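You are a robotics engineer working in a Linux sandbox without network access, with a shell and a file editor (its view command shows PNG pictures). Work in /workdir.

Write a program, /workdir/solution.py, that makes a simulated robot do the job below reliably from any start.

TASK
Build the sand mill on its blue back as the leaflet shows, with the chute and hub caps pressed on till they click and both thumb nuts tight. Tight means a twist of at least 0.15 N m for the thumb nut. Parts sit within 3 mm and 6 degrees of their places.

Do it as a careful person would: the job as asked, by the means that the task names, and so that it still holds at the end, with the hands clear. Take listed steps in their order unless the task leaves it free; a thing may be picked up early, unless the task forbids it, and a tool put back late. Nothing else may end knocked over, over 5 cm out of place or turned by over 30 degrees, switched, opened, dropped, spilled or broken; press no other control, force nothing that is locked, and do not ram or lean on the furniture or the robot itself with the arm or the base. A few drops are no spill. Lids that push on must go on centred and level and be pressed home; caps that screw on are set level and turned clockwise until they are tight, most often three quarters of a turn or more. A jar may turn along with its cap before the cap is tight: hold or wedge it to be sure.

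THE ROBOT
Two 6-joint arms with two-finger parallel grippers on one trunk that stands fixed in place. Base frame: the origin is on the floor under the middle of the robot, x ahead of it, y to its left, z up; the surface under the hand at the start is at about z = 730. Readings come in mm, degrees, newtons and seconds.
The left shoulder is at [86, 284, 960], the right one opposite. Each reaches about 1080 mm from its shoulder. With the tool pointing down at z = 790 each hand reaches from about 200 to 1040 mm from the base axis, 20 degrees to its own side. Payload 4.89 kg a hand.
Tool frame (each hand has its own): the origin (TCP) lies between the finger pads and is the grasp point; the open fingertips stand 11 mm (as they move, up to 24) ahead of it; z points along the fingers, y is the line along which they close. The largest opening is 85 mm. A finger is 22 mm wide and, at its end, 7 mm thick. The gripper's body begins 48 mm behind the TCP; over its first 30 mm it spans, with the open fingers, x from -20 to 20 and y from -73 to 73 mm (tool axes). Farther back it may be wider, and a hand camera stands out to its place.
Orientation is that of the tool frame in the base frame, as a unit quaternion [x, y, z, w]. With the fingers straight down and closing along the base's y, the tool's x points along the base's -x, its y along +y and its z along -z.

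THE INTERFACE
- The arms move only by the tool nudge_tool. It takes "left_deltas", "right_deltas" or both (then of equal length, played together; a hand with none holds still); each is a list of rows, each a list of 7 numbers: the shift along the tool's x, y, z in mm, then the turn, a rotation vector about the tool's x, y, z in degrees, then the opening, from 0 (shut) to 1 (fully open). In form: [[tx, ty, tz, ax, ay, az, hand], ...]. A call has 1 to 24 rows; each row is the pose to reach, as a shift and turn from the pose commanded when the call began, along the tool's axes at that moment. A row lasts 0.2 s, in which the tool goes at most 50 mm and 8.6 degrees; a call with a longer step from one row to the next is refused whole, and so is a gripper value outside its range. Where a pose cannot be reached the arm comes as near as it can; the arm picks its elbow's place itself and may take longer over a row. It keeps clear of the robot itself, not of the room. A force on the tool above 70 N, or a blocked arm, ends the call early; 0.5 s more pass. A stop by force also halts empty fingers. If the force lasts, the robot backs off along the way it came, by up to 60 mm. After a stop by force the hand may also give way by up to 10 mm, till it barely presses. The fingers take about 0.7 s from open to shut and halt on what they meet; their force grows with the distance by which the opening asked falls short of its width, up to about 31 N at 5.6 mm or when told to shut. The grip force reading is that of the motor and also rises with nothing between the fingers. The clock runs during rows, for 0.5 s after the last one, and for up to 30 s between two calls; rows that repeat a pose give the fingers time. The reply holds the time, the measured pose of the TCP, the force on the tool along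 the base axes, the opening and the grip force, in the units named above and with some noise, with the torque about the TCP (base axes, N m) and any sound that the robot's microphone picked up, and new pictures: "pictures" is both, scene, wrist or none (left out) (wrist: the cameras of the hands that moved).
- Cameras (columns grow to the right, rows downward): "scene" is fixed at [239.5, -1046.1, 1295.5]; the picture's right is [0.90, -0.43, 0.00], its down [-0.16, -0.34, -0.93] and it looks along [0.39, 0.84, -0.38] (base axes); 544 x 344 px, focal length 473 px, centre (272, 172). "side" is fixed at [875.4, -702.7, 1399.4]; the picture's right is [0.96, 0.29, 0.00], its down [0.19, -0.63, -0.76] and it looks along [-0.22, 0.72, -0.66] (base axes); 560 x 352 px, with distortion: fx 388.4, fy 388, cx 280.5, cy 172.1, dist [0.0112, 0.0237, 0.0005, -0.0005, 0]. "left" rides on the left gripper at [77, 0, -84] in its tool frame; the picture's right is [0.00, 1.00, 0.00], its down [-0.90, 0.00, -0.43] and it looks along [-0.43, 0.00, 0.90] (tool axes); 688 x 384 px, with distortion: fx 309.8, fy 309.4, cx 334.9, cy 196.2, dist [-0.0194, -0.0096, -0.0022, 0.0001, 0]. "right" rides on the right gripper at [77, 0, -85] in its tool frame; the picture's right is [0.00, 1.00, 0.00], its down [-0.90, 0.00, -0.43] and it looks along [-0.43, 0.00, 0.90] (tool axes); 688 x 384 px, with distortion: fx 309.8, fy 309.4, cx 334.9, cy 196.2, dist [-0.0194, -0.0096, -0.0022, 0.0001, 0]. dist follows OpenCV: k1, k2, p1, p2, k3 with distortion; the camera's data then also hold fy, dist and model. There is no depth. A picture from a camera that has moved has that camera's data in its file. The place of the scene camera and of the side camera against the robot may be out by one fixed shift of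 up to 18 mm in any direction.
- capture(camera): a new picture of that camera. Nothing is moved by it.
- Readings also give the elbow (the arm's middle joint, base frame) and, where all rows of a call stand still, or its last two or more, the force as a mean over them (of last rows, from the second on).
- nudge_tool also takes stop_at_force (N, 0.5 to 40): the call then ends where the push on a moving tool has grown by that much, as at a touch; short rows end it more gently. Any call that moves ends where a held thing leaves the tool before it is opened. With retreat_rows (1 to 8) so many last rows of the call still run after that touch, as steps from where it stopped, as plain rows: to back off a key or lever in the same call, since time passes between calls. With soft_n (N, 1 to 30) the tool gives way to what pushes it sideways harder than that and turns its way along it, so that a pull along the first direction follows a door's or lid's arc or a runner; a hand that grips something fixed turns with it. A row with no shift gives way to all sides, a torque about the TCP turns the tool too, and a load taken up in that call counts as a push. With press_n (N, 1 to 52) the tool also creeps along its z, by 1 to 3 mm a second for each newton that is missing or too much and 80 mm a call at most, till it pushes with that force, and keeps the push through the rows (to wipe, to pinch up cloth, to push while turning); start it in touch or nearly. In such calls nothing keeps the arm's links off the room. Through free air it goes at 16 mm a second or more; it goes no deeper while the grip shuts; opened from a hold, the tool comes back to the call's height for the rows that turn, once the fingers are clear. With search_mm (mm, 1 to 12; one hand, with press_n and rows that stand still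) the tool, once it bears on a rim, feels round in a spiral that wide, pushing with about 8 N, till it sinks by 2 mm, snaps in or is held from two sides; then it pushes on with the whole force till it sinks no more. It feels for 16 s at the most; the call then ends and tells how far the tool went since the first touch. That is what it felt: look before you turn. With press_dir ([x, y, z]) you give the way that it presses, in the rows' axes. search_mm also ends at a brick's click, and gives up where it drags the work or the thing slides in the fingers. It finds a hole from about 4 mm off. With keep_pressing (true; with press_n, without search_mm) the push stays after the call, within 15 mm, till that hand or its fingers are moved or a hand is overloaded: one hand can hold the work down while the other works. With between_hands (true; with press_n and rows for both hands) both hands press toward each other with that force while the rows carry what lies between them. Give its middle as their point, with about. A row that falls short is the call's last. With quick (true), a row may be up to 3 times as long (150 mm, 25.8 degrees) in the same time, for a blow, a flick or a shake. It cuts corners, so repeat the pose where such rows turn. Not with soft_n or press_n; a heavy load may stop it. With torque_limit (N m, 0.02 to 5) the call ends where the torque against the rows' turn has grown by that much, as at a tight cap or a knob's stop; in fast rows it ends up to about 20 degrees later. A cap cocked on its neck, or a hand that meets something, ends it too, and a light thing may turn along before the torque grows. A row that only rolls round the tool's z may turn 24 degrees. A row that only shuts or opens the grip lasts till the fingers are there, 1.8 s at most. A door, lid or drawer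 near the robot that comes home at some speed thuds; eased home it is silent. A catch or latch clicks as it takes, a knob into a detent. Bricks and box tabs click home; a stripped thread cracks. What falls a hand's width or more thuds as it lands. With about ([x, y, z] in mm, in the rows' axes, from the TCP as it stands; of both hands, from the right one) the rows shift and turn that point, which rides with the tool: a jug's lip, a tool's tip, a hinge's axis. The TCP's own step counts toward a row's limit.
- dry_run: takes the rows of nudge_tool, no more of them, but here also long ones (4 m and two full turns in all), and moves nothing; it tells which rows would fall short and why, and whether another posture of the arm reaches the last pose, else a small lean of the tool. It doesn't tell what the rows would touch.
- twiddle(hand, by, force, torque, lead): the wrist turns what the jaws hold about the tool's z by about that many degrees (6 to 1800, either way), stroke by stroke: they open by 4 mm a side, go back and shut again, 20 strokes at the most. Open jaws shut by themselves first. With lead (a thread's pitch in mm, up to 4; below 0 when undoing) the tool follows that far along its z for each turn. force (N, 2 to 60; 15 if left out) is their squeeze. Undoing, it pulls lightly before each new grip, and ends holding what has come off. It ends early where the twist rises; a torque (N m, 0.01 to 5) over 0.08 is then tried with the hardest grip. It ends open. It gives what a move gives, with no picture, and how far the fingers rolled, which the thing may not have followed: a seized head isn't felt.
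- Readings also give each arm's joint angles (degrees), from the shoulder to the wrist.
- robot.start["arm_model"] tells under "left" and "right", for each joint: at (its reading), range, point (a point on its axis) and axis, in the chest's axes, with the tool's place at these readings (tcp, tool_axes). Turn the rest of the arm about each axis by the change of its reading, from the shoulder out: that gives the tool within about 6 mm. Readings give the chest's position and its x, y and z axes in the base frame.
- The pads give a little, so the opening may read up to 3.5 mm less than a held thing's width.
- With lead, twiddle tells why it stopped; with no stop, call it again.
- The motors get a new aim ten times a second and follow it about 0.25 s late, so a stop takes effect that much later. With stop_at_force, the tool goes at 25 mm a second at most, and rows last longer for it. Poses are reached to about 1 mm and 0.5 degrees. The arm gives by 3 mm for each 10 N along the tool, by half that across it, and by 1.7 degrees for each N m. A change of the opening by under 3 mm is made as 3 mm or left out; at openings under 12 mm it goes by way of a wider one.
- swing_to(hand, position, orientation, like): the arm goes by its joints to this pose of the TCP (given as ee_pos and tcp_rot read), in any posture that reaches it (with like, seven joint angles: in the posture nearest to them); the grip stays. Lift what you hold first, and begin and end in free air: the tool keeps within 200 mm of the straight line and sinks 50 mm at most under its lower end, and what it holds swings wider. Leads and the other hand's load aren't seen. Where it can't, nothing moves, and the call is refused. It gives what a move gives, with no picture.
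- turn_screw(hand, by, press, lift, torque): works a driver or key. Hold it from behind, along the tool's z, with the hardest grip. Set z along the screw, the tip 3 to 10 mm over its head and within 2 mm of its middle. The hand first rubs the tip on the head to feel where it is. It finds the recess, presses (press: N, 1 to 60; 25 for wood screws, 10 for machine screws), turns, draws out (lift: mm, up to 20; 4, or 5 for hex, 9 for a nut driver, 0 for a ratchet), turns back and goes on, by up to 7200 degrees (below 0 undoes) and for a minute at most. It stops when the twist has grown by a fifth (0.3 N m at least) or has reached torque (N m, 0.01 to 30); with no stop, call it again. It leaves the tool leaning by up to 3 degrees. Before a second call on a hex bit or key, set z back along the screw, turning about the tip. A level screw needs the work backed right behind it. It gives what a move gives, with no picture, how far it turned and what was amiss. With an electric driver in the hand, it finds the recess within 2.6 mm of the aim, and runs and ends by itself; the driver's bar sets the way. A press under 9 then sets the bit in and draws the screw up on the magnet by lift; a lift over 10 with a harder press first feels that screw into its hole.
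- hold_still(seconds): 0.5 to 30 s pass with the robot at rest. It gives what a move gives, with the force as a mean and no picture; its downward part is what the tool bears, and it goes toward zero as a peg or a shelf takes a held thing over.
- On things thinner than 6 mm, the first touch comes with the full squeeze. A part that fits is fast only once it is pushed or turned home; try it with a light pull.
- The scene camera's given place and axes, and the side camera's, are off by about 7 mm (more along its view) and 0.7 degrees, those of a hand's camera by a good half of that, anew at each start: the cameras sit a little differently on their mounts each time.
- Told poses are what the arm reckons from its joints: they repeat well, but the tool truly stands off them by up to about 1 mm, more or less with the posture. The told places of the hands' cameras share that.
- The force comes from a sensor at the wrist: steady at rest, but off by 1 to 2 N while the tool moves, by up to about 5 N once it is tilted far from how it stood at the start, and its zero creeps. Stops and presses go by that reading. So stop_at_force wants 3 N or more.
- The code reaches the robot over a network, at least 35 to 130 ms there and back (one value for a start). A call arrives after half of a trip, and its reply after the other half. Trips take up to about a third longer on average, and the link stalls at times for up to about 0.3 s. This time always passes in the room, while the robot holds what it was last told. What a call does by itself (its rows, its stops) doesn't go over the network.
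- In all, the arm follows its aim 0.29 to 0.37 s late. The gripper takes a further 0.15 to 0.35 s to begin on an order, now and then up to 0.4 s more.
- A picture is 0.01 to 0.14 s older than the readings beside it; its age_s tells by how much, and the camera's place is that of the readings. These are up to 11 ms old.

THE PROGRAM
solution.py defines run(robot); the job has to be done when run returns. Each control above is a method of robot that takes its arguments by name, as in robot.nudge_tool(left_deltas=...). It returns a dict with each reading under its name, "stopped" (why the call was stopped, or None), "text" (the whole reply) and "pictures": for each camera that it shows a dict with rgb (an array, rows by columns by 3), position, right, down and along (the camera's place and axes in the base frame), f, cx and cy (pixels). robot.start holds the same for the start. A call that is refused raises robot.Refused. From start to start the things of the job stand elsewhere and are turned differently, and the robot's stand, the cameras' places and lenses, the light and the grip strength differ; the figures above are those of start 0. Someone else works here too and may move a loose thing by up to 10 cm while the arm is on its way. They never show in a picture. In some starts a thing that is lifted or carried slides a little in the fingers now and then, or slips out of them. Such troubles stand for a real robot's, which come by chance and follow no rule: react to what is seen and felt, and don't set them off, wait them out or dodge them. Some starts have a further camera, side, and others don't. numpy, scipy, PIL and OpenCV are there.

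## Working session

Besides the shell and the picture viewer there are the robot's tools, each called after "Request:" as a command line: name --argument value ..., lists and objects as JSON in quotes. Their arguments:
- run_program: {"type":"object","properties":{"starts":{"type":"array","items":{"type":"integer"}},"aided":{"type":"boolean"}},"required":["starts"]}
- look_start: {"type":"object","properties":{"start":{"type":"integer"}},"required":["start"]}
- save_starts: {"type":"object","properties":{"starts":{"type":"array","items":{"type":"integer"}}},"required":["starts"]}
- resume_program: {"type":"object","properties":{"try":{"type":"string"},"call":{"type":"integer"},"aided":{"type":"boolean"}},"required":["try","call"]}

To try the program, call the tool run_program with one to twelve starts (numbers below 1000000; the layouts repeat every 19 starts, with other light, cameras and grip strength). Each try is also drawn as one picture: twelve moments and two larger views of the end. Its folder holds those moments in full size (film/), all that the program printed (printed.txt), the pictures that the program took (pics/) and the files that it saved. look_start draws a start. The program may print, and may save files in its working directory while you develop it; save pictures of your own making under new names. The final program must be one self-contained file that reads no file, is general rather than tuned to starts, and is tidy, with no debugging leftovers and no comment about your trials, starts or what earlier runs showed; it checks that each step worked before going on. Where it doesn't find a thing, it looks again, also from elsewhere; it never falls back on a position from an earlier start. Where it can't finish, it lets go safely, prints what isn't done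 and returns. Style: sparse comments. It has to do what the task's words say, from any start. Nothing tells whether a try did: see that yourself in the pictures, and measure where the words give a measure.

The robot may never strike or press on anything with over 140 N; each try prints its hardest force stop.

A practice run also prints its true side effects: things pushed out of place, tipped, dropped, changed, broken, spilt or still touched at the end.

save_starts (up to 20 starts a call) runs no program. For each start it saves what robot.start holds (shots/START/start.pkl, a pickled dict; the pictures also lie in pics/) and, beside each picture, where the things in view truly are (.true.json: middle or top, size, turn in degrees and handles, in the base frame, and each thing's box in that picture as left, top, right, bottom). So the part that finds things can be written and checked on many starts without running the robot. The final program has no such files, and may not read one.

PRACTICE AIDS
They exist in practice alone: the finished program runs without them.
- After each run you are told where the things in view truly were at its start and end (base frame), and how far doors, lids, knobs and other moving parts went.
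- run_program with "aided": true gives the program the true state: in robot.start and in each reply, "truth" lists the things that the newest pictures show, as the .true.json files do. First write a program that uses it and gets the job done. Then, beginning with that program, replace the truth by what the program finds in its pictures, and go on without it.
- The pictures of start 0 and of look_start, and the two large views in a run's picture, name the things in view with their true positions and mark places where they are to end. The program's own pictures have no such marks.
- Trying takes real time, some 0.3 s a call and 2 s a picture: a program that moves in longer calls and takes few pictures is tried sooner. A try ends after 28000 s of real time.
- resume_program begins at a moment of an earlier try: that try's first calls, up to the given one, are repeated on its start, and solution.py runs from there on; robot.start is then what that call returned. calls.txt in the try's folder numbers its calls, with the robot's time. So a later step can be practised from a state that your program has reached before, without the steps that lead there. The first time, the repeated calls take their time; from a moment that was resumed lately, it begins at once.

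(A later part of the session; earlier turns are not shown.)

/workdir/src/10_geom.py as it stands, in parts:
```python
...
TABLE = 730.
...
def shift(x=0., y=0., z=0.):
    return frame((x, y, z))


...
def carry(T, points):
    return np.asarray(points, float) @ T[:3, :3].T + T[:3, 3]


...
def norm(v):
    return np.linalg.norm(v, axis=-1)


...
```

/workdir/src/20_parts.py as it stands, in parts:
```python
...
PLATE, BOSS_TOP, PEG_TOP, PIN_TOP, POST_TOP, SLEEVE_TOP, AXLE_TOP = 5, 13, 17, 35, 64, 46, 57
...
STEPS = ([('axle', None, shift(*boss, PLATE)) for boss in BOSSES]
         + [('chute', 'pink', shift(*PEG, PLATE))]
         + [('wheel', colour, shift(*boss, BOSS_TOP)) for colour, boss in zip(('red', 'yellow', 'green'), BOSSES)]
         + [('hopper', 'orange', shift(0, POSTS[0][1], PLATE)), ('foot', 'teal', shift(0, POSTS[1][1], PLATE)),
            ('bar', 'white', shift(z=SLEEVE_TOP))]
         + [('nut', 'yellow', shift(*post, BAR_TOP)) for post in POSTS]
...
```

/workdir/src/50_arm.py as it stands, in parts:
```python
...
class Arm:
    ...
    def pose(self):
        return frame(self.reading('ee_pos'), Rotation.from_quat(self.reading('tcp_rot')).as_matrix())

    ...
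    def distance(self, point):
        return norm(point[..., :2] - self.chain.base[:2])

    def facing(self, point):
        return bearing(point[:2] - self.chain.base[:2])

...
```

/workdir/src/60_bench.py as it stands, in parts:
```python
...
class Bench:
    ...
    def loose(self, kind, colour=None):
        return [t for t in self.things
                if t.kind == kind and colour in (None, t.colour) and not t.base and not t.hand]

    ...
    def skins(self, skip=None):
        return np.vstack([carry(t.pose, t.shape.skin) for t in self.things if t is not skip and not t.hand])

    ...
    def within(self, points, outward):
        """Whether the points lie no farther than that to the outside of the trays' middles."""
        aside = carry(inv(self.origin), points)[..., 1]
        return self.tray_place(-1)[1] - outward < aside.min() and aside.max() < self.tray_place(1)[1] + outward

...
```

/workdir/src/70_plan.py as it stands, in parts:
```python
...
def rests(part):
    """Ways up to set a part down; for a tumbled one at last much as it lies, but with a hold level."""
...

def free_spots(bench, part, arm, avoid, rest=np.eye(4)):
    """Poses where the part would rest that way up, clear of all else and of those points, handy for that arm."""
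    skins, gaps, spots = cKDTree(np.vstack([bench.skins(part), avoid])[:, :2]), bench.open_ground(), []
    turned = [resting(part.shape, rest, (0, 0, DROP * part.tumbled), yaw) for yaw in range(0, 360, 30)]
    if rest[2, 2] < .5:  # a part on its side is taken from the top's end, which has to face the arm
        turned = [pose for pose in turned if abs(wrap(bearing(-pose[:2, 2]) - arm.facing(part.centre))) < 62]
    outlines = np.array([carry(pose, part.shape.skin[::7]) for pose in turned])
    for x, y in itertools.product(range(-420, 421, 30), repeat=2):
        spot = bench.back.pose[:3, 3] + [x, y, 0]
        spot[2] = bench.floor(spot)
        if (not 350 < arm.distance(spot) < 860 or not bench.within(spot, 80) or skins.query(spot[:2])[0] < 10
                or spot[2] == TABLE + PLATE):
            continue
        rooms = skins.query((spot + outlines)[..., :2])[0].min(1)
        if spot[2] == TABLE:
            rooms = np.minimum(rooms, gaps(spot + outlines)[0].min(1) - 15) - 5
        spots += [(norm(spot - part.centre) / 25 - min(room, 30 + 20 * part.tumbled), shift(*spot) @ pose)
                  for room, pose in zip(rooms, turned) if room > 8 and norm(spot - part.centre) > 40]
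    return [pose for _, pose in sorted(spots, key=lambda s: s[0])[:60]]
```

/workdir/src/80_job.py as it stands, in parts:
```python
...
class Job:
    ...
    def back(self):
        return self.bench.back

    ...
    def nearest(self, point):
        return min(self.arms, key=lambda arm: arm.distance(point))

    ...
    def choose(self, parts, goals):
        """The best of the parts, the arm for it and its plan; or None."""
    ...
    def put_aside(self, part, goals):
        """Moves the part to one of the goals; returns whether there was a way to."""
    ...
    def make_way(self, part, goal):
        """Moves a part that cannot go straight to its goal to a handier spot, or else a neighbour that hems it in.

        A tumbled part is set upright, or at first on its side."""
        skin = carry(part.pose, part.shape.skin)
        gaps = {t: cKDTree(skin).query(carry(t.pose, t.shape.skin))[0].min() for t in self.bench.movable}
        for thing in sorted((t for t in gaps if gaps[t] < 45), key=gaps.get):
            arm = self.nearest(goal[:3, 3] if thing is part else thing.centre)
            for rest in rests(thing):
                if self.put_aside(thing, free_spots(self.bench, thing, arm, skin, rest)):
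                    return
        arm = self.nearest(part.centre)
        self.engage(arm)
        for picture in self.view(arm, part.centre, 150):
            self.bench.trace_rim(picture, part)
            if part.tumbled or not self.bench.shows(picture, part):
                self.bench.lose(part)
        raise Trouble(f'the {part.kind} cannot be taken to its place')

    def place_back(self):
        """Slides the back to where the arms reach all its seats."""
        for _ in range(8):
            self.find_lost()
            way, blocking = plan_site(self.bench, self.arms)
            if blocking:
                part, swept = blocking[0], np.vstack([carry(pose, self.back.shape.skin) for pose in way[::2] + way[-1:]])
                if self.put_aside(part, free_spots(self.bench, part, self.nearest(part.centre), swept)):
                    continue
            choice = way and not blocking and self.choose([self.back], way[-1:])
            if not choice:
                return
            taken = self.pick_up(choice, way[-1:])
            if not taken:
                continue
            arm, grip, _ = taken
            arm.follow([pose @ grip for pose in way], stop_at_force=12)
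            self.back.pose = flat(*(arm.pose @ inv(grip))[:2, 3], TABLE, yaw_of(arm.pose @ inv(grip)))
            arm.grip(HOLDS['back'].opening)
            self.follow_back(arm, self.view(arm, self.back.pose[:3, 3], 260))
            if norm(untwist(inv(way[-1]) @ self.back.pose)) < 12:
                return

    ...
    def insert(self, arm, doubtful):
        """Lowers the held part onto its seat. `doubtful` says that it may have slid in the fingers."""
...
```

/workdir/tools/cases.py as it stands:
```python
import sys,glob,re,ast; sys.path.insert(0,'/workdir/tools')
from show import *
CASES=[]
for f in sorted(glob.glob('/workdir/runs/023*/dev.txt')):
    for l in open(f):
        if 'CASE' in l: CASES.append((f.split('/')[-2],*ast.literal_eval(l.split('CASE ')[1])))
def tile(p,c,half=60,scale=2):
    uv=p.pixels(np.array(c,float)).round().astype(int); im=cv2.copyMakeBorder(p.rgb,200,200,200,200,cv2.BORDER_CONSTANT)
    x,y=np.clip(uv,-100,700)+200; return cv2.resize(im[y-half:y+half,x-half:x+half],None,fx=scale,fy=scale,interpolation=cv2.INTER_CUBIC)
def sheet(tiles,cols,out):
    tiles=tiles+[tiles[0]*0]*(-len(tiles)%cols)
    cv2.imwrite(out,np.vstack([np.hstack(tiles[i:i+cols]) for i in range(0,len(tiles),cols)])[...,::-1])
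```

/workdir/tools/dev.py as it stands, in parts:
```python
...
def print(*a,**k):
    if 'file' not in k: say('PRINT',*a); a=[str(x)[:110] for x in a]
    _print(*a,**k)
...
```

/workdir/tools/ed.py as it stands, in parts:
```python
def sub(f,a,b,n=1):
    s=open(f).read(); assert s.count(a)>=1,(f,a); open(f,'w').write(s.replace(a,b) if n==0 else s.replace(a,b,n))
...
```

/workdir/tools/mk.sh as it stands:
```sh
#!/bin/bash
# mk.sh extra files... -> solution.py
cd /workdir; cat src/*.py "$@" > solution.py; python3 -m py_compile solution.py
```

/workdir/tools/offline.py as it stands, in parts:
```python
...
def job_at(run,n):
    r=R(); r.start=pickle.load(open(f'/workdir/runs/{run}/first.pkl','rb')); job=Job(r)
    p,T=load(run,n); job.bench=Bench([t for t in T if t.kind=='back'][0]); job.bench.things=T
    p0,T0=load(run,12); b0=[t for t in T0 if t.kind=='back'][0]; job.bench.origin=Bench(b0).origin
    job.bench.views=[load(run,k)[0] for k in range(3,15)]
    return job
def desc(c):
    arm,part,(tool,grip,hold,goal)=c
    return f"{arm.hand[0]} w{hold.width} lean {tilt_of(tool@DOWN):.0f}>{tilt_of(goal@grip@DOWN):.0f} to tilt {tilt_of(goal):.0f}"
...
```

```bash
cd /workdir; cat src/20_parts.py src/30_fit.py
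```

```text
# The kit. Each part's frame is at its underside and is turned like the back's when it is built in.

POSTS = [(-31, 88), (-31, -106)]
PINS = [(31, 88), (31, -106)]
BOSSES = [(12, 38), (-14, -14), (12, -66)]
PEG = (-36, 44)
PLATE, BOSS_TOP, PEG_TOP, PIN_TOP, POST_TOP, SLEEVE_TOP, AXLE_TOP = 5, 13, 17, 35, 64, 46, 57
BAR_THICK, COLLAR, TRAY_FLOOR, SOCKET_TOP, SOCKET_PITCH, RAILS = 5.3, 11.6, 4, 11.6, 50, 8
BAR_TOP = SLEEVE_TOP + BAR_THICK
PITCH = 1.
KNOTS = [POSTS[0], *BOSSES, POSTS[1]]


def back_shape():
    corner = np.array([38.35, 107.7]) + 12 * ring(7, -4, 97)
    outline = [(-59.9, -120), (59.9, -120), *corner, *(corner * [-1, 1])[::-1]]
    return Shape([Prism(outline, .8, PLATE), box(-39.6, -32.4, 40.3, 47.5, PLATE, PEG_TOP)]
                 + [cylinder(x, y, 7.6, PLATE, BOSS_TOP, bore=3.05) for x, y in BOSSES]
                 + [cylinder(x, y, 2.85, PLATE, PIN_TOP - 2, 'bs') for x, y in PINS]
                 + [cylinder(x, y, 2.85, PLATE, POST_TOP - 2, 'bs') for x, y in POSTS])


def wheel_shape():
    solids = [cylinder(0, 0, 25.9, 0, 2.5, bore=3.3), cylinder(0, 0, 6.9, 2.5, 29.7, 't', 3.3)]
    for angle in range(0, 360, 60):
        a, b, c, d = carry(turn(z=angle), [(6, 0, 0), (19.1, 0, 0), (18.5, -.2, 0), (24.3, 4.8, 0)])[:, :2]
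        solids += [beam(a, b, 2.3, 2.5, 27.6, 'tb'), beam(c, d, 2.3, 2.5, 27.6)]
    return Shape(solids)


def bar_shape():
    solids = [cylinder(x, y, 11.9, 0, BAR_THICK + .1, bore=3.9) for x, y in POSTS]
    for x, y in BOSSES:
        solids += [cylinder(x, y, 12, 0, BAR_THICK), cylinder(x, y, 6.3, BAR_THICK, COLLAR, bore=3.95)]
    for a, b in zip(KNOTS, KNOTS[1:]):
        solids += [beam(a, b, 14.9, 0, BAR_THICK, 'tb'), beam(a, b, 11.8, BAR_THICK, 10.5, trim=17.2)]
    return Shape(solids)


def tray_outline(radius):
    middles = [(116.5, 126.5), (-116.5, 126.5), (-116.5, -126.5), (116.5, -126.5)]
    return np.vstack([m + radius * ring(3, 90 * i - 22.5, 90 * i + 112.5) for i, m in enumerate(middles)])


SLEEVES = [cylinder(x, 0, 6.9, 0, 40.6, bore=3.5) for x in (-31, 31)]
SHAPES = {
    'back': back_shape(),
    'axle': Shape([cylinder(0, 0, 2.85, 1.1, 50.4, 'bs'), cylinder(0, 0, 1.75, 0, 51.5, 't')], 1),
    'socket': Shape([cylinder(0, 0, 8.8, 0, SOCKET_TOP)]),
    'stand': Shape([cylinder(0, 0, 8.8, 0, SOCKET_TOP), cylinder(0, 0, 2.85, SOCKET_TOP, 51.5, 'ts')]),
    'tray': Shape([Prism(tray_outline(13), 0, 14, 'tb'), Prism(tray_outline(10.5), 0, 14, '')], 2.5),
    'rails': Shape([box(-48, 28.5, y - 5, y + 5, 0, RAILS) for y in (-69, 51)], 2.5),
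    'leaflet': Shape([box(-1, 1, -210, 210, 0, 297)], 6),
    'chute': Shape([box(-7.8, 7.8, -7.8, 7.8, 0, 33.7), beam((5.25, -6.4), (13, -23.7), 2.7, 0, 33.7)], 1.2),
    'wheel': wheel_shape(),
    'hopper': Shape([Prism([(-8, -16), (8, -16), (35.9, 33.9), (-35.9, 33.9)], 0, 40.6),
                     box(-26, 26, -2, 2, 0, 40.6, 'tb'), *SLEEVES]),
    'foot': Shape([box(-55.7, 55.7, -13.9, -9.2, 0, 40.5), *SLEEVES,
                   *[box(x - 3, x + 3, -11, -5, 0, 40.5, 'tb') for x in (-31, 31)]]),
    'bar': bar_shape(),
    'nut': Shape([cylinder(0, 0, 12.1, 5, 14.9, 't', 3), cylinder(0, 0, 12.3, 4, 13, 'bs'),
                  cylinder(0, 0, 8, 0, 4, 'bs', 3)], 1.2),
    'cap': Shape([cylinder(0, 0, 10.9, 0, 10.5), cylinder(0, 0, 8, 0, 7, '', 6.9)], 1.2),
}
RIM = Shape([beam(a, b, 2.2, TRAY_FLOOR, 14, 't') for a, b in zip(tray_outline(12), np.roll(tray_outline(12), 1, 0))], 3)
PERIOD = {'tray': 180, 'wheel': 60, 'nut': 15, 'cap': 15, 'axle': 15}
# The parts that are the same either way up.
FLIPS = {kind: shift(z=SHAPES[kind].high[2]) @ turn(y=180) for kind in ('axle', 'hopper', 'foot')}
# How to set a tumbled part down, the best way first: upright, aslant so that it tips upright, or on a handier side.
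RESTS = {'axle': [turn(y=90)], 'bar': [turn()], 'chute': [turn(), turn(y=-90), turn(x=-90)],
         'cap': [turn(), turn(y=25), turn(y=90)], 'nut': [turn(), turn(y=20), turn(y=90)],
         'wheel': [turn(y=tilt) @ turn(z=-101.2) for tilt in (0, 30, 98)],
         'hopper': [turn(), turn(x=-90), turn(y=-90)], 'foot': [turn(), turn(x=90), turn(y=60) @ turn(x=90)]}
STEPS = ([('axle', None, shift(*boss, PLATE)) for boss in BOSSES]
         + [('chute', 'pink', shift(*PEG, PLATE))]
         + [('wheel', colour, shift(*boss, BOSS_TOP)) for colour, boss in zip(('red', 'yellow', 'green'), BOSSES)]
         + [('hopper', 'orange', shift(0, POSTS[0][1], PLATE)), ('foot', 'teal', shift(0, POSTS[1][1], PLATE)),
            ('bar', 'white', shift(z=SLEEVE_TOP))]
         + [('nut', 'yellow', shift(*post, BAR_TOP)) for post in POSTS]
         + [('cap', 'purple', shift(*boss, BAR_TOP)) for boss in BOSSES])

# How high over its seat each part first meets what it goes on.
ENTRY = {'axle': BOSS_TOP - PLATE, 'chute': PEG_TOP - PLATE, 'wheel': AXLE_TOP - BOSS_TOP, 'hopper': POST_TOP - PLATE,
         'foot': POST_TOP - PLATE, 'bar': POST_TOP - SLEEVE_TOP, 'nut': POST_TOP - BAR_TOP, 'cap': COLLAR - BAR_THICK}
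# How high over its seat a part may stand once it has gone on, before it is pressed or screwed down.
STANDOFF = {'chute': 4, 'nut': 9, 'cap': 4}
CLICKING = ('chute', 'cap')
# The parts that are too low to be gripped over a tray's rim.
SQUAT = ('nut', 'cap')
# How far a part may sit off its seat: three shifts, three turns.
PLAY = {'axle': (.2, .2, .3, .5, .5, 0), 'chute': (.3, .3, .5, .5, .5, 1), 'hopper': (.4, .4, .3, .3, .3, .5),
        'foot': (.4, .4, .3, .3, .3, .5), 'bar': (.6, .6, 1, .3, 2, .4), 'nut': (.3, .3, 2, 0, 0, 0),
        'cap': (.7, .7, 1, 0, 0, 0)}


class Thing(Body):
    """`home` is where it was taken from, `grip` its likely pose in the hand, `seat` its pose on the back.

    A `tumbled` part does not stand upright on a floor; a `perched` one has to be set down before it is built in."""

    def __init__(self, kind, colour, pose=np.eye(4)):
        super().__init__(SHAPES[kind], pose)
        self.kind, self.colour = kind, colour
        self.home = self.grip = self.seat = self.goal = self.hold = self.taker = None
        self.tumbled = self.perched = False


# The hand.

DOWN = turn(y=180)


def fingertip(opening):
    """How far the fingertips stand ahead of the TCP."""
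    return np.sqrt(57.15 ** 2 - (opening / 2 - 5.4) ** 2) - 32.3


def fingers(opening):
    tip, solids = fingertip(opening), []
    for half, inner, outer, start, end in ((11.2, 0, 7.5, 0, 38), (9, 7, 14, 9, 45), (13, 0, 16, 37, 60),
                                           (18, 10, 32, 43, 80)):
        for side in (1, -1):
            y = sorted((side * (opening / 2 + inner), side * (opening / 2 + outer)))
            solids.append(box(-half, half, *y, tip - end, tip - start, ''))
    return Shape(solids, 20)


@functools.lru_cache(None)
def whole_hand(opening):
    return Shape(fingers(opening).solids + [box(-20, 20, -73, 73, -78, -48, ''), box(-45, 45, -45, 45, -240, -78, ''),
                                            box(45, 105, -25, 25, -115, -58, '')], 20)


# The hand's corners, and a ring that takes in the wrist however it is rolled.
HAND = np.vstack([whole_hand(30).corners, at_height(160 * ring(8), -242)])


class Hold:
    """How a part is gripped: its width, the opening to come with, and places (x, y, z, yaw) for the fingertips."""

    def __init__(self, width, opening, places):
        self.width, self.opening, self.places = width, opening, places
        self.least = max(width - 4, width / 3)


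@functools.lru_cache(None)
def grips(kind):
    """The tool's poses on a part and their holds, each with a cost for lying off the best one."""
    hold, found = HOLDS[kind], []
    holds = [(0, hold)] + [(4, Hold(hold.width, hold.width + 5, hold.places))] * (kind in SQUAT)
    leans, shorts = (0, 10, -10, 20, -20, 30, -30, 45, -45, 60, -60), (0,) if kind == 'cap' else (0, 2)
    asides = (0, 4, -4, 7, -7) if kind in SQUAT else (0, 4, -4)
    for place, lean, aside, short in itertools.product(hold.places, leans, asides, shorts):
        pose = flat(*place) @ shift(z=5) @ turn(y=lean) @ DOWN @ shift(aside, 0, 5 - short - fingertip(hold.width))
        if whole_hand(hold.opening).gap(carry(inv(pose), SHAPES[kind].skin[::3])).min() > 1:
            found += [(abs(aside) + 2 * short + cost, pose, way) for cost, way in holds]
    return found


def round_places(x, y, z, step=15, first=0):
    return [(x, y, z, yaw) for yaw in np.arange(first, first + 360, step)]


def rib_places():
    for a, b in np.array([KNOTS[1:3], KNOTS[2:4]]):
        yield from round_places(*(a + b) / 2, 0, 180, bearing(b - a))


HOLDS = {
    'back': Hold(15.5, 32, round_places(*BOSSES[1], PLATE + 1.5, 30)),
    'axle': Hold(6, 22, round_places(0, 0, 30)),
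    'chute': Hold(16, 30, round_places(0, 4, 16, 180, 90)),
    'wheel': Hold(51, 63, round_places(0, 0, 12, 60, 101.2)),
    'hopper': Hold(76, 85, round_places(0, 0, 20, 180, 90)),
    'foot': Hold(4.8, 20, round_places(0, -11.55, 22, 180)),
    'bar': Hold(14.8, 30, list(rib_places())),
    'nut': Hold(25.5, 38, round_places(0, 0, 3, 5)),
    'cap': Hold(21.6, 31, round_places(0, 0, 4.7, 5)),
}


def across(width, x, y, yaw, heights):
    return Hold(width, min(width + 12, 85), [flat(x, y, z, yaw) for z in heights])


def endwise(height, *spots):
    return Hold(height, height + 12, [shift(x, y, height / 2) @ turn(x=90) for x, y in spots])


# Holds for tumbled parts. Their places are frames that have to lie between the pads, which shut along y.
SPARE_HOLDS = {
    'axle': [across(6, 0, 0, 0, (26, 36, 46))],
    'chute': [endwise(33.7, (0, -6), (6, 0), (-6, 0))]
    + [across(*hold, (5, 17, 29)) for hold in ((16, 0, 2, 90), (16, -3, 0, 0), (32, 5, -8.2, 0), (2.7, 11, -19, 114))],
    'wheel': [across(51, 0, 0, 101.2, (8, 20))],
    'hopper': [endwise(40.6, (0, 0), (22, 10)), across(76, 0, 0, 90, (6, 20, 34))],
    'foot': [endwise(40.6, *[(x, -11.5) for x in (0, 18, -18, 40, -40)])]
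    + [across(*hold, (6, 20, 34)) for hold in ((76, 0, 0, 90), (13.8, 31, 0, 90), (4.8, 0, -11.55, 0))],
    'bar': [across(14.8, x, y, yaw, (3,)) for x, y, _, yaw in HOLDS['bar'].places[::2]],
    'nut': [across(25.5, 0, 0, 0, (9,))],
    'cap': [across(21.6, 0, 0, 0, (4.5,))],
}

# Seeing: shapes are fitted to the edges in the hands' pictures.

class Picture:
    def __init__(self, shot, hand=None, tool=None, opening=None):
        self.rgb, self.hand, self.tool, self.opening = shot['rgb'], hand, tool, opening
        axes = Rotation.from_matrix(np.array([shot['right'], shot['down'], shot['along']]).T)
        self.told = frame(shot['position'], axes.as_matrix())
        self.f = np.array([shot['f'], shot.get('fy', shot['f'])])
        self.middle = np.array([shot['cx'], shot['cy']])
        self.dist = np.array(shot.get('dist', np.zeros(5)), float)
        self.size = np.array(self.rgb.shape[1::-1])
        self.mount = np.eye(4)
        self.own, self.masks = [], None
        smooth = cv2.GaussianBlur(self.rgb.astype(np.float32), (0, 0), .6)
        self.slopes = [cv2.Scharr(smooth, -1, *d, scale=1 / 32) for d in ((1, 0), (0, 1))]
        self.burnt = cv2.erode(smooth.min(2), np.ones((5, 5))) > 247
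        self.grain = max(.7, float(np.median(norm(self.slopes[0][::3, ::3]))))

    @property
    def camera(self):
        return self.tool @ self.mount if self.hand else self.told

    def sees(self, body):
        """The body's pose in the camera's frame."""
        return inv(self.mount if body.hand else self.camera) @ body.pose

    def project(self, points):
        x, y = (points[..., i] / np.maximum(points[..., 2], 1) for i in (0, 1))
        k1, k2, p1, p2, k3 = self.dist
        r2 = np.minimum(x * x + y * y, 2.5)
        k = 1 + r2 * (k1 + r2 * (k2 + r2 * k3))
        bent = [x * k + 2 * p1 * x * y + p2 * (r2 + 2 * x * x), y * k + p1 * (r2 + 2 * y * y) + 2 * p2 * x * y]
        return np.stack(bent, -1) * self.f + self.middle

    def pixels(self, points):
        return self.project(carry(inv(self.camera), points))

    def inside(self, uv, border=4):
        return ((uv > border) & (uv < self.size - 1 - border)).all(-1)

    def on_level(self, uv, z):
        K = np.array([[self.f[0], 0, self.middle[0]], [0, self.f[1], self.middle[1]], [0, 0, 1]])
        xy = cv2.undistortPoints(np.array(uv, float).reshape(-1, 1, 2), K, self.dist).reshape(-1, 2)
        rays, eye = at_height(xy, 1) @ self.camera[:3, :3].T, self.camera[:3, 3]
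        return eye + rays * ((z - eye[2]) / np.minimum(rays[:, 2], -1e-3))[:, None]

    def sample(self, image, uv):
        grid = uv.reshape(-1, uv.shape[-2], 2).astype(np.float32)
        out = cv2.remap(image, grid, None, cv2.INTER_LINEAR, borderMode=cv2.BORDER_REPLICATE)
        return out.reshape(uv.shape[:-1] + image.shape[2:])


class Trace:
    """The visible edge points of one body in one picture, and the picture's edges near them."""

    def __init__(self, picture, body, others, reach):
        self.picture, self.body = picture, body
        T = picture.sees(body)
        eye = inv(T)[:3, 3]
        points, tangents = body.shape.edges(eye)
        seen = carry(T, points)
        keep = body.shape.bare & (seen[:, 2] > 20) & picture.inside(picture.project(seen))
        keep[keep] = ~body.shape.hides(points[keep], eye, -.12)
        for other in others:
            if other is not body and other.hand in (None, picture.hand) and keep.any():
                back = inv(picture.sees(other))
                margin = (.5 if body.hand else 1.) if other.hand else -.12
                keep[keep] = ~other.shape.hides(carry(back, seen[keep]), back[:3, 3], margin)
        uv = picture.project(seen)
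        along = picture.project(carry(T, points + tangents)) - uv
        keep &= norm(along) > .15 * picture.f[0] / np.maximum(seen[:, 2], 1)
        self.fewest = .6 * keep.sum()
        keep[keep] = ~picture.burnt[tuple(uv[keep].astype(int).T[::-1])]
        self.points, self.uv, along = points[keep], uv[keep], along[keep]
        self.weight = np.minimum(norm(along) / 2, 1)
        along = unit(along)
        self.normal = np.c_[-along[:, 1], along[:, 0]]
        self.found, self.strength = np.zeros((0, 3)), np.zeros((0, 3))
        if len(self.uv):
            self.mark_crowded()
            self.search(along, reach)

    def mark_crowded(self):
        """Edges that run close beside another are found less exactly."""
        i, j = cKDTree(self.uv).query_pairs(3.2, output_type='ndarray').T
        apart = abs(((self.uv[i] - self.uv[j]) * self.normal[i]).sum(1))
        close = (apart > .7) & (abs((self.normal[i] * self.normal[j]).sum(1)) > .9)
        self.weight[np.r_[i[close], j[close]]] *= .25

    def search(self, along, reach):
        steps = np.arange(-reach - 1, reach + 1.1, .5)
        grid = (self.uv[:, None, None] + steps[:, None] * self.normal[:, None, None]
                + np.array([-1.2, 0, 1.2])[:, None, None] * along[:, None, None])
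        grid = grid.reshape(len(self.uv), -1, 2)
        slope = sum(self.picture.sample(image, grid) * n[:, None, None]
                    for image, n in zip(self.picture.slopes, self.normal.T))
        g = norm(slope.reshape(len(self.uv), 3, len(steps), 3).mean(1)) / self.picture.grain
        before, here, after = g[:, :-4], g[:, 2:-2], g[:, 4:]
        peaks = np.where((here >= g[:, 1:-3]) & (here > g[:, 3:-1]) & (here > 2), here, 0)
        curve = np.minimum(before - 2 * here + after, -1e-6)
        place = steps[2:-2] + np.clip((before - after) / (2 * curve), -.5, .5)
        best = np.argsort(-peaks, 1)[:, :3]
        self.found = np.take_along_axis(place, best, 1)
        self.strength = np.take_along_axis(peaks, best, 1)

    def misses(self, scale):
        """For each point: pixels from the likeliest edge, that edge's strength, and the point."""
        seen = carry(self.picture.sees(self.body), self.points)
        moved = ((self.picture.project(seen) - self.uv) * self.normal).sum(1)
        off = moved[:, None] - self.found
        best = np.argmax(self.strength ** .7 / (1 + (off / scale) ** 2), 1)[:, None]
        return np.take_along_axis(off, best, 1)[:, 0], np.take_along_axis(self.strength, best, 1)[:, 0], seen

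    def equations(self, scale):
        """Misses, weights, and how the misses change as the body or the camera moves."""
        miss, strength, seen = self.misses(2 * scale)
        weight = self.weight * strength ** 2 / (strength ** 2 + 36) / (1 + (miss / scale) ** 2) ** 2
        n = self.normal * self.picture.f / seen[:, 2:]
        pull = np.c_[n, -(n * seen[:, :2]).sum(1) / seen[:, 2]]
        own = pull @ self.picture.sees(self.body)[:3, :3]
        by_body = np.c_[own, np.radians(np.cross(self.points, own))]
        return miss, weight, by_body, -np.c_[pull, np.radians(np.cross(seen, pull))]

    def hits(self):
        miss, strength, _ = self.misses(1.)
        return (abs(miss) < 1) & (strength > 2.5)


def freedom(spread, about=np.eye(4)):
    """A body's likely errors (3 shifts, 3 turns), given along the axes of a frame within the body."""
    R, p = about[:3, :3], about[:3, 3]
    lever = np.radians(np.cross(p, R.T).T)
    return np.block([[R, lever], [np.zeros((3, 3)), R]]) * np.array(spread, float)


WIDE = ((9, 4), (7, 3), (4, 1.5), (3, 1), (2, .7))
NEAR = ((5, 2), (3, 1), (2, .7))


def refine(pictures, free, scenery=(), steps=NEAR, mount=None):
    """Moves the bodies in `free` (body: its freedom) onto the pictures' edges; returns their traces.

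    With `mount`, a freedom too, the camera's place on the hand is fitted as well."""
    bodies = list(free)
    blocks = [free[b] for b in bodies]
    if mount is not None:
        blocks += [mount] + [freedom([.2] * 3 + [.05] * 3)] * len(pictures)
    x = np.zeros(6 * len(blocks))
    everything = bodies + [b for b in scenery if b not in free]
    for reach, scale in steps:
        traces = [(i, j, Trace(p, b, everything + p.own, reach))
                  for i, b in enumerate(bodies) for j, p in enumerate(pictures)]
        traces = [(i, j, t) for i, j, t in traces if len(t.uv)]
        for _ in range(3):
            H, g = np.eye(len(x)), x.copy()
            for i, j, trace in traces:
                miss, weight, by_body, by_camera = trace.equations(scale)
                used = {i: by_body}
                if bodies[i].base in free:
                    used[bodies.index(bodies[i].base)] = by_body @ freedom([1] * 6, inv(bodies[i].local))
                if mount is not None:
                    used.update({len(bodies): by_camera, len(bodies) + 1 + j: by_camera})
                J = np.hstack([used[k] @ blocks[k] for k in used])
                columns = np.concatenate([np.arange(6 * k, 6 * k + 6) for k in used])
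                H[np.ix_(columns, columns)] += J.T @ (J * weight[:, None])
                g[columns] += J.T @ (weight * miss)
            step = -np.linalg.solve(H, g)
            x += step
            moves = [twist(block @ s) for block, s in zip(blocks, step.reshape(-1, 6))]
            for body, move in zip(bodies, moves):
                body.pose = body.pose @ move
            for picture, move in zip(pictures, moves[len(bodies) + 1:]):
                picture.mount = picture.mount @ moves[len(bodies)]
                picture.tool = picture.tool @ picture.mount @ move @ inv(picture.mount)
    return {b: [t for i, _, t in traces if bodies[i] is b] for b in bodies}


def support(traces, least=12):
    """The share of a body's visible edge points that lie on edges of the pictures."""
    hits = np.concatenate([t.hits() for t in traces] + [np.zeros(0)])
    return hits.sum() / max(len(hits), least, sum(t.fewest for t in traces))
```

```bash
cd /workdir; cat src/50_arm.py; cat tools/offline.py; cat /tmp/a.py; cat tools/ed.py
```

```text
# Moving.

OVERHEAD = TABLE + 85
LINK = 60  # the radius of the arm's links
GIVE = .52  # mm that the arm yields for each newton


class Chain:
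    """An arm's kinematics, from the model that the robot gives."""

    def __init__(self, model, chest):
        self.real = [i for i, axis in enumerate(model['axis']) if any(axis)]
        self.zero = np.array(model['at'])[self.real]
        self.range = np.array(model['range'])[self.real]
        self.points = carry(chest, np.array(model['point'])[self.real])
        self.axes = unit(np.array(model['axis'])[self.real] @ chest[:3, :3].T)
        self.tool = chest @ frame(model['tcp'], Rotation.from_matrix(np.array(model['tool_axes']).T).as_matrix())
        self.base = self.points[0]

    def forward(self, q):
        """The tool's pose, and each joint's place and axis."""
        turns = Rotation.from_rotvec(self.axes * (q - self.zero)[:, None], degrees=True).as_matrix()
        T, points, axes = np.eye(4), [], []
        for R, point, axis in zip(turns, self.points, self.axes):
            points.append(T[:3, :3] @ point + T[:3, 3])
            axes.append(T[:3, :3] @ axis)
            T = T @ frame(point - R @ point, R)
        return T @ self.tool, np.array(points), np.array(axes)

    def solve(self, goal, seed=None):
        """Joint angles for a pose in the arm's usual posture, or None."""
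        q = (self.zero if seed is None else seed).copy()
        for _ in range(40):
            T, points, axes = self.forward(q)
            sense = np.sign(axes[-1] @ T[:3, 2])
            E = T[:3, :3].T @ goal[:3, :3]
            roll = np.degrees(np.arctan2(E[1, 0] - E[0, 1], E[0, 0] + E[1, 1]))
            if abs(roll) > 20:
                q[-1] += sense * roll
                continue
            error = np.r_[goal[:3, 3] - T[:3, 3], 300 * T[:3, :3] @ Rotation.from_matrix(E).as_rotvec()]
            if norm(error) < .5:
                q[-1] = wrap(q[-1])
                return q if ((q > self.range[:, 0] + 3) & (q < self.range[:, 1] - 3)).all() else None
            J = np.r_[np.cross(axes, T[:3, 3] - points).T, 300 * axes.T]
            step = np.degrees(np.linalg.solve(J.T @ J + 30 * np.eye(len(q)), J.T @ error))
            if abs(step).max() < .02:
                break
            q += step / max(1, abs(step).max() / 25)
            q[2] = max(q[2], 3)
        return None


class Arm:
    def __init__(self, link, hand):
        self.link, self.hand = link, hand
        start = link.reply
        chest = frame(start['chest position'], np.array(start['chest axes']).T)
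        self.chain = Chain(start['arm_model'][hand], chest)
        self.order = 1.
        self.mount = inv(self.pose) @ Picture(start['pictures'][hand]).told
        self.sense = np.sign(self.chain.axes[-1] @ self.chain.tool[:3, 2])
        self.aim, self.evidence, self.sunk = self.pose, 1, 0.
        self.held, self.calibrated, self.station = None, False, self.pose

    def reading(self, name):
        return self.link.reply[f'{self.hand}_{name}']

    @property
    def pose(self):
        return frame(self.reading('ee_pos'), Rotation.from_quat(self.reading('tcp_rot')).as_matrix())

    @property
    def opening(self):
        return self.reading('gripper_width')

    @property
    def joints(self):
        return np.array(self.reading('joint angles'))[self.chain.real]

    @property
    def wrist(self):
        """The last joint's angle, counted round the tool's z."""
        return self.sense * self.joints[-1]

    @property
    def force(self):
        return np.array(self.link.reply.get(f'{self.hand}_mean force', self.reading('contact_force')))

    @property
    def twist(self):
        return self.reading('torque')[2]

    @property
    def load(self):
        """Corners of the hand and of what it holds, in the tool frame."""
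        held = [carry(self.held.pose, self.held.shape.corners)] if self.held else []
        return np.vstack([HAND, *held])

    def holds(self, hold):
        return hold.least < self.opening < hold.width + 2

    def play(self, poses, **options):
        steps = [inv(self.aim) @ pose for pose in poses]
        rows = [[*map(float, untwist(step)), float(self.order)] for step in steps]
        reply = self.link.call('nudge_tool', **{f'{self.hand}_deltas': rows}, **options)
        self.track(poses[-1], reply['stopped'])
        return reply['stopped']

    def track(self, goal, lost):
        """Keeps an estimate of the commanded pose, round which the measured one scatters."""
        way, error = norm(untwist(inv(self.aim) @ goal)), untwist(inv(goal) @ self.pose)
        if lost or norm(error[:3]) > 1.6 or norm(error[3:]) > .9:
            self.aim, self.evidence = self.pose, 1
        elif way > .5:
            self.evidence = 1 + 1 / (1 / self.evidence + (way / 150) ** 2)
            self.aim = goal @ twist(error / self.evidence)
        else:
            self.aim = goal

    def line(self, start, goal, stride=35.):
        """Poses along a straight way, with the wrist rolling in the sense that its joint allows."""
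        q = self.chain.solve(goal, self.joints)
        roll = 0. if q is None else self.sense * (q[-1] - self.joints[-1])
        rest = untwist(inv(start) @ goal @ turn(z=-roll))
        n = int(max(norm(rest[:3]) / stride, (norm(rest[3:]) + abs(roll)) / 8)) + 1
        return [start @ twist(rest * i / n) @ turn(z=roll * i / n) for i in range(1, n + 1)]

    def follow(self, poses, rest=1, **options):
        """Goes through the poses; returns why it was stopped, or None."""
        while len(poses) + rest > 24:
            batch, poses = poses[:18], poses[18:]
            stopped = self.play(batch, **options)
            if stopped:
                return stopped
        return self.play(poses + poses[-1:] * rest, **options)

    def move(self, goal, stride=35., **options):
        return self.follow(self.line(self.aim, goal, stride), **options)

    def rise(self, height, stride=10.):
        return self.move(shift(z=height) @ self.aim, stride)

    def roll(self, angle, step=23.5, **options):
        n = int(abs(angle) / step) + 1
        return self.follow([self.aim @ turn(z=angle * i / n) for i in range(1, n + 1)], **options)

    def press(self, force, angle=0., step=23.5, rest=4, **options):
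        """Pushes straight down; the commanded pose then lies deeper than the tool, by the arm's give."""
        before, wrist = self.aim, self.wrist
        stopped = self.roll(angle, step, rest=rest, press_n=force, press_dir=list(-before[2, :3]), **options)
        self.sunk = GIVE * max(self.force[2], 0)
        rolled = self.wrist - wrist if stopped else angle
        self.aim = shift(z=self.pose[2, 3] - self.sunk - before[2, 3]) @ before @ turn(z=rolled)
        return stopped

    def ease(self):
        if self.sunk:
            self.rise(self.sunk, 4)
        self.sunk = 0.

    def touch_down(self):
        self.press(3)
        self.ease()

    def preset(self, opening):
        """Sets the opening that the fingers take on during the next move."""
        self.order = float(np.clip(opening / 85, 0, 1))

    def grip(self, opening):
        self.preset(opening)
        self.play([self.aim] * 3)

    def look(self):
        picture = Picture(self.link.capture(self.hand), self.hand, self.pose, self.opening)
        picture.mount = self.mount
        picture.own = [Body(fingers(self.opening), np.eye(4), self.hand)]
        return picture

    def distance(self, point):
        return norm(point[..., :2] - self.chain.base[:2])

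    def facing(self, point):
        return bearing(point[:2] - self.chain.base[:2])

    def reaches(self, pose, bend=16):
        """Whether the arm gets there with its elbow still bent that far."""
        q = self.chain.solve(pose) if self.distance(pose[:3, 3]) < 1100 else None
        return q is not None and q[2] > bend

    def bulk(self, tool):
        """Balls (x, y, z, radius) that fill the arm and its hand at that pose."""
        _, joints, _ = self.chain.forward(self.chain.solve(tool))
        line = np.vstack([joints[2:5], carry(tool, [(0, 0, -242), (0, 0, -140)])])
        links = np.vstack([np.linspace(a, b, int(norm(b - a) / 30) + 2) for a, b in zip(line, line[1:])])
        hand = carry(tool, whole_hand(30).skin[::2])
        return np.r_[np.c_[links, np.full(len(links), LINK)], np.c_[hand, np.zeros(len(hand))]]

    def is_free(self, poses):
        """Whether the robot would go through the poses without falling short."""
        rows = [[*map(float, untwist(inv(self.aim) @ pose)), self.order] for pose in poses]
        return 'fall short' not in self.link.robot.dry_run(**{f'{self.hand}_deltas': rows})['text']

    def viewpoint(self, target, distance, heading=0, lean=0):
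        """A pose with the target on the camera's axis; the hand leans out as far as it has to."""
        for more in range(0, 41, 8):
            T = turn(z=self.facing(target)) @ turn(y=-lean - more) @ turn(z=heading) @ DOWN
            camera = T @ self.mount
            far = max(distance, (OVERHEAD + 30 - target[2] + camera[2, 3]) / -camera[2, 2])
            T[:3, 3] = target - carry(camera, [0, 0, far])
            if self.reaches(T, 25):
                return T
        return None


class Link:
    """The robot, its newest readings, and how many parts it has heard click home and not pop off again."""

    def __init__(self, robot):
        self.robot, self.reply, self.clicks = robot, robot.start, 0

    def call(self, name, **arguments):
        self.reply = getattr(self.robot, name)(**arguments)
        heard = str(self.reply.get('heard'))
        self.clicks = max(0, self.clicks + heard.count('snap') - heard.count('pop'))
        return self.reply

    def capture(self, camera):
        self.reply = {**self.reply, **self.robot.capture(camera=camera)}
        return self.reply['pictures'][camera]
import sys,time; sys.path.insert(0,'/workdir/tools')
from cases import *
class R: pass
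def job_at(run,n):
    r=R(); r.start=pickle.load(open(f'/workdir/runs/{run}/first.pkl','rb')); job=Job(r)
    p,T=load(run,n); job.bench=Bench([t for t in T if t.kind=='back'][0]); job.bench.things=T
    p0,T0=load(run,12); b0=[t for t in T0 if t.kind=='back'][0]; job.bench.origin=Bench(b0).origin
    job.bench.views=[load(run,k)[0] for k in range(3,15)]
    return job
def desc(c):
    arm,part,(tool,grip,hold,goal)=c
    return f"{arm.hand[0]} w{hold.width} lean {tilt_of(tool@DOWN):.0f}>{tilt_of(goal@grip@DOWN):.0f} to tilt {tilt_of(goal):.0f}"
def solve(job,part):
    b=job.bench; out=[]; seat=[s for k,c,s in STEPS if k==part.kind][0]
    def put(thing,goals):
        c=goals and job.choose([thing],goals)
        if c:
            out.append(('' if thing is part else 'NB '+thing.kind+' ')+desc(c)); g=c[2][3]; f=b.floor(carry(g,thing.shape.centre)); r=np.eye(4) if tilt_of(g)<40 else turn(x=90) if thing.kind=='foot' else frame(R=g[:3,:3]); thing.pose=resting(thing.shape,r,[*carry(g,thing.shape.centre)[:2],f],0); b.judge(thing)
        return bool(c)
    job.put_aside=put
    for _ in range(4):
        if not part.tumbled: return out+['ok']
        c=not part.perched and job.choose([part],spun(b.back.pose@seat,part.kind))
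        if c: return out+['SEAT '+desc(c)]
        try: job.make_way(part,b.back.pose@seat)
        except Trouble: return out+['FAIL']
    return out+['LOOP']
if __name__=='__main__':
    loc=pickle.load(open('/tmp/loc.pkl','rb'))
    for i in map(int,sys.argv[1:]):
        run,kind,col,n0,n1,spot,tr=CASES[i]; job=job_at(run,n0)
        if i in loc: part=Thing(kind,col,loc[i])
        else: part=locate([load(run,n)[0] for n in range(n0+1,n1+1)],kind,col,np.array(tr['centre']),job.bench.scenery)[1]
        job.bench.judge(part); job.bench.things.append(part); t=time.time()
        if part.tumbled: print(i,kind,f'tilt {tilt_of(part.pose):.0f}',solve(job,part),f'{time.time()-t:.0f}s',flush=True)
import sys; sys.path.insert(0,'/workdir/tools')
from offline import *
from data import tile as grid
run=sys.argv[1]; ims=[]
for n in map(int,sys.argv[2:]):
    p,T=load(run,n); S=5; im=cv2.resize(p.rgb[...,::-1],None,fx=S,fy=S,interpolation=cv2.INTER_CUBIC); a=[t for t in T if t.hand][0]
    for z in (0,51.5):
        u=(p.project(carry(p.sees(a),[[0,0,z]]))[0]+.5)*S; cv2.line(im,(int(u[0])-60,int(u[1])),(int(u[0])-40,int(u[1])),(0,255,255),1)
    u=int(p.project(carry(p.sees(a),[[0,0,25]]))[0][0]*S); im=im[160*S:290*S,u-100:u+100].copy(); cv2.putText(im,str(n),(5,20),0,.7,(0,255,255),2); ims.append(im)
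cv2.imwrite('/workdir/v/s.png',grid(ims,8))
def sub(f,a,b,n=1):
    s=open(f).read(); assert s.count(a)>=1,(f,a); open(f,'w').write(s.replace(a,b) if n==0 else s.replace(a,b,n))
def between(f,a,b,new):
    s=open(f).read(); i=s.index(a); j=s.index(b,i) if b else len(s); open(f,'w').write(s[:i]+new+s[j:])
G,P,F,S,A,B,L,J=['/workdir/src/'+n+'.py' for n in '10_geom 20_parts 30_fit 35_find 50_arm 60_bench 70_plan 80_job'.split()]
```

```bash
cd /workdir; cat > /tmp/e.py <<'EOF'
exec(open('/workdir/tools/ed.py').read())
sub(L,'''def free_spots(bench, part, arm, avoid, rest=np.eye(4)):
    """Poses where the part would rest that way up, clear of all else and of those points, handy for that arm."""''',
'''def free_spots(bench, part, arms, avoid, rest=np.eye(4)):
    """Poses where the part would rest that way up, clear of all else and of those points, in reach of those arms."""''')
sub(L,'''- arm.facing(part.centre))) < 62]''','''- arms[0].facing(part.centre))) < 62]''')
sub(L,'''        if (not 350 < arm.distance(spot) < 860 or not bench.within(spot, 80) or skins.query(spot[:2])[0] < 10
                or spot[2] == TABLE + PLATE):''','''        if (not all(350 < arm.distance(spot) < 860 for arm in arms) or not bench.within(spot, 80)
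                or skins.query(spot[:2])[0] < 10 or spot[2] == TABLE + PLATE):''')
sub(J,'''            arm = self.nearest(goal[:3, 3] if thing is part else thing.centre)
            for rest in rests(thing):
                if self.put_aside(thing, free_spots(self.bench, thing, arm, skin, rest)):
                    return
''','''            taker = self.nearest(thing.centre)
            placer = self.nearest(goal[:3, 3]) if thing is part else taker
            for rest, arm in itertools.product(rests(thing), dict.fromkeys([placer, taker])):
                if self.put_aside(thing, free_spots(self.bench, thing, [arm, taker], skin, rest)):
                    return
''')
sub(J,'''                part, swept = blocking[0], np.vstack([carry(pose, self.back.shape.skin) for pose in way[::2] + way[-1:]])
                if self.put_aside(part, free_spots(self.bench, part, self.nearest(part.centre), swept)):
''','''                part = blocking[0]
                swept = np.vstack([carry(pose, self.back.shape.skin) for pose in way[::2] + way[-1:]])
                if self.put_aside(part, free_spots(self.bench, part, [self.nearest(part.centre)], swept)):
''')
EOF
python3 /tmp/e.py; tools/mk.sh tools/dev.py; cat > /tmp/t.py <<'EOF'
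import sys; sys.path.insert(0,'/workdir/tools')
from offline import *
job=job_at('032_start235',70); b=job.bench
part=b.loose('hopper')[0]; seat=[s for k,c,s in STEPS if k=='hopper'][0]; goal=b.back.pose@seat
print([round(a.distance(part.centre)) for a in job.arms],[round(a.distance(goal[:3,3])) for a in job.arms],[round(a.distance(b.back.centre)) for a in job.arms])
t=time.time(); print(job.choose([part],[goal]), time.time()-t)
def put(thing,goals):
    t=time.time(); c=goals and job.choose([thing],goals); print(len(goals),time.time()-t)
    if c:
        print(thing.kind,desc(c),c[2][3][:3,3].round(),[round(a.distance(c[2][3][:3,3])) for a in job.arms]); thing.pose=c[2][3]
    return bool(c)
job.put_aside=put
job.make_way(part,goal)
c=job.choose([part],[goal]); print(c and desc(c))
EOF
python3 /tmp/t.py; grep -n "hopper" runs/032_start235/dev.txt | head -20
```

```text
[1118, 904] [716, 909] [761, 865]
(<show.Arm object at 0x7fc6d53f4cd0>, <show.Thing object at 0x7fc6c3d72750>, (array([[  -0.99,    0.15,    0.02,  961.36],
       [   0.15,    0.98,    0.1 , -261.76],
       [  -0.  ,    0.1 ,   -0.99,  768.56],
       [   0.  ,    0.  ,    0.  ,    1.  ]]), array([[ 0.  ,  1.  , -0.  , -0.  ],
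       [ 1.  , -0.  , -0.  , -4.  ],
       [-0.  ,  0.  , -1.  , 34.64],
       [ 0.  ,  0.  ,  0.  ,  1.  ]]), <show.Hold object at 0x7fc6c3e2c510>, array([[  0.99,  -0.15,   0.  , 737.32],
       [  0.15,   0.99,   0.  , 186.64],
       [  0.  ,   0.  ,   1.  , 735.  ],
       [  0.  ,   0.  ,   0.  ,   1.  ]]))) 1.6559059619903564
0 1.6689300537109375e-06
25 0.05562114715576172
hopper r w76 lean 10>10 to tilt 0 [ 789. -166.  734.] [935, 772]
r w76 lean 10>10 to tilt 0
27:[30 t54 r107]   new leaflet[1122.1  141.7  730.     5.8] tray[867.7 414.8 730.   90. ] tray[ 859.1 -177.1  730.    88.1] stand[772.7 389.8 734.   90. ] stand[771.7 439.8 734.   90. ] stand[770.6 489.8 734.   90. ] chute[ 813.9 -253.6  734.   -92.1] wheel[1058.4  456.8  730.     4.6] wheel[899.6 506.6 734.  -20.6] wheel[908.2 416.6 734.    4.5] hopper[ 957.6 -259.7  734.    81.6] foot[ 874.  -221.8  734.   -92. ] bar[ 872.9 -112.3  742.   -92.1] nut[820.5  19.9 730.    0.1] cap[889.2 339.3 734.   14.3] cap[830.7 389.8 734.   -7.1] cap[784.  249.1 730.   21.5] rails[ 872.9 -112.3  734.   -92.1]
243:[230 t405 r622] STEP 7 hopper orange
244:[230 t405 r624]  plan r hopper 15.4 lean 6 head -18/-123 goal lean 0 w76 1.7s
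245:[230 t405 r624] inspect r hopper[ 957.6 -259.7  734.    81.6] [ 961.4 -261.8  768.6  171.6]
246:[233 t416 r636]   fit shows p70 hopper [ 0.5 -0.7  0.   0.   0.   0.2] s0.86 l0.85 
249:[233 t416 r642] make_way hopper[ 958.4 -259.3  734.    81.7] [737.3 186.6 735.    8.8]
250:[233 t416 r643]  put_aside hopper[ 958.4 -259.3  734.    81.7] ([900.8 420.7 734.    0. ] [905.3 421.9 734.   30. ] [909.8 429.7 734.   90. ] [908.6 434.2 734.  120. ])
267:[248 t450 r696] make_way hopper[ 958.4 -259.3  734.    81.7] [737.3 186.6 735.    8.8]
268:[248 t450 r697]  put_aside hopper[ 958.4 -259.3  734.    81.7] ([900.8 420.7 734.    0. ] [905.3 421.9 734.   30. ] [909.8 429.7 734.   90. ] [908.6 434.2 734.  120. ])
272:[251 t459 r709]   fit shows p74 hopper [-0.2 -0.3  0.   0.   0.   0.2] s0.82 l0.87 
273:[251 t459 r709] PRINT Trying again: the hopper cannot be taken to its place.
275:[253 t462 r711] STEP 7 hopper orange
276:[253 t462 r714]  plan r hopper inf None 3.0s
277:[253 t462 r715] make_way hopper[ 958.6 -259.5  734.    81.9] [737.3 186.6 735.    8.8]
278:[253 t462 r716]  put_aside hopper[ 958.6 -259.5  734.    81.9] ([900.8 420.7 734.    0. ] [905.3 421.9 734.   30. ] [909.8 429.7 734.   90. ] [908.6 434.2 734.  120. ])
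281:[256 t469 r725]   fit shows p75 hopper [ 0.2  0.1  0.   0.   0.  -0. ] s0.82 l0.86 
282:[256 t469 r725] PRINT Trying again: the hopper cannot be taken to its place.
284:[258 t472 r728] STEP 7 hopper orange
285:[258 t472 r731]  plan r hopper inf None 3.1s
286:[258 t472 r731] make_way hopper[ 958.5 -259.3  734.    81.9] [737.3 186.6 735.    8.8]
```

```bash
cd /workdir; cat > /tmp/e.py <<'EOF'
exec(open('/workdir/tools/ed.py').read())
sub(L,'''        if (not all(350 < arm.distance(spot) < 860 for arm in arms) or not bench.within(spot, 80)
                or skins.query(spot[:2])[0] < 10 or spot[2] == TABLE + PLATE):
            continue
''','''        near, far = sorted(arm.distance(spot) for arm in arms)
        if (not 350 < near < 860 or far > 960 or not bench.within(spot, 80) or skins.query(spot[:2])[0] < 10
                or spot[2] == TABLE + PLATE):
            continue
''')
sub(L,'''        spots += [(norm(spot - part.centre) / 25 - min(room, 30 + 20 * part.tumbled), shift(*spot) @ pose)
''','''        cost = norm(spot - part.centre) / 25 + max(far - 860, 0) / 3
        spots += [(cost - min(room, 30 + 20 * part.tumbled), shift(*spot) @ pose)
''')
sub(L,'in reach of those arms."""','handy for two arms."""')
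sub(J,'''[self.nearest(part.centre)], swept)''','''[self.nearest(part.centre)] * 2, swept)''')
EOF
python3 /tmp/e.py; tools/mk.sh tools/dev.py; python3 /tmp/t.py | tail -3
```

```text
10 0.042357444763183594
hopper r w76 lean 10>10 to tilt 0 [ 789. -166.  734.] [935, 772]
r w76 lean 10>10 to tilt 0
```

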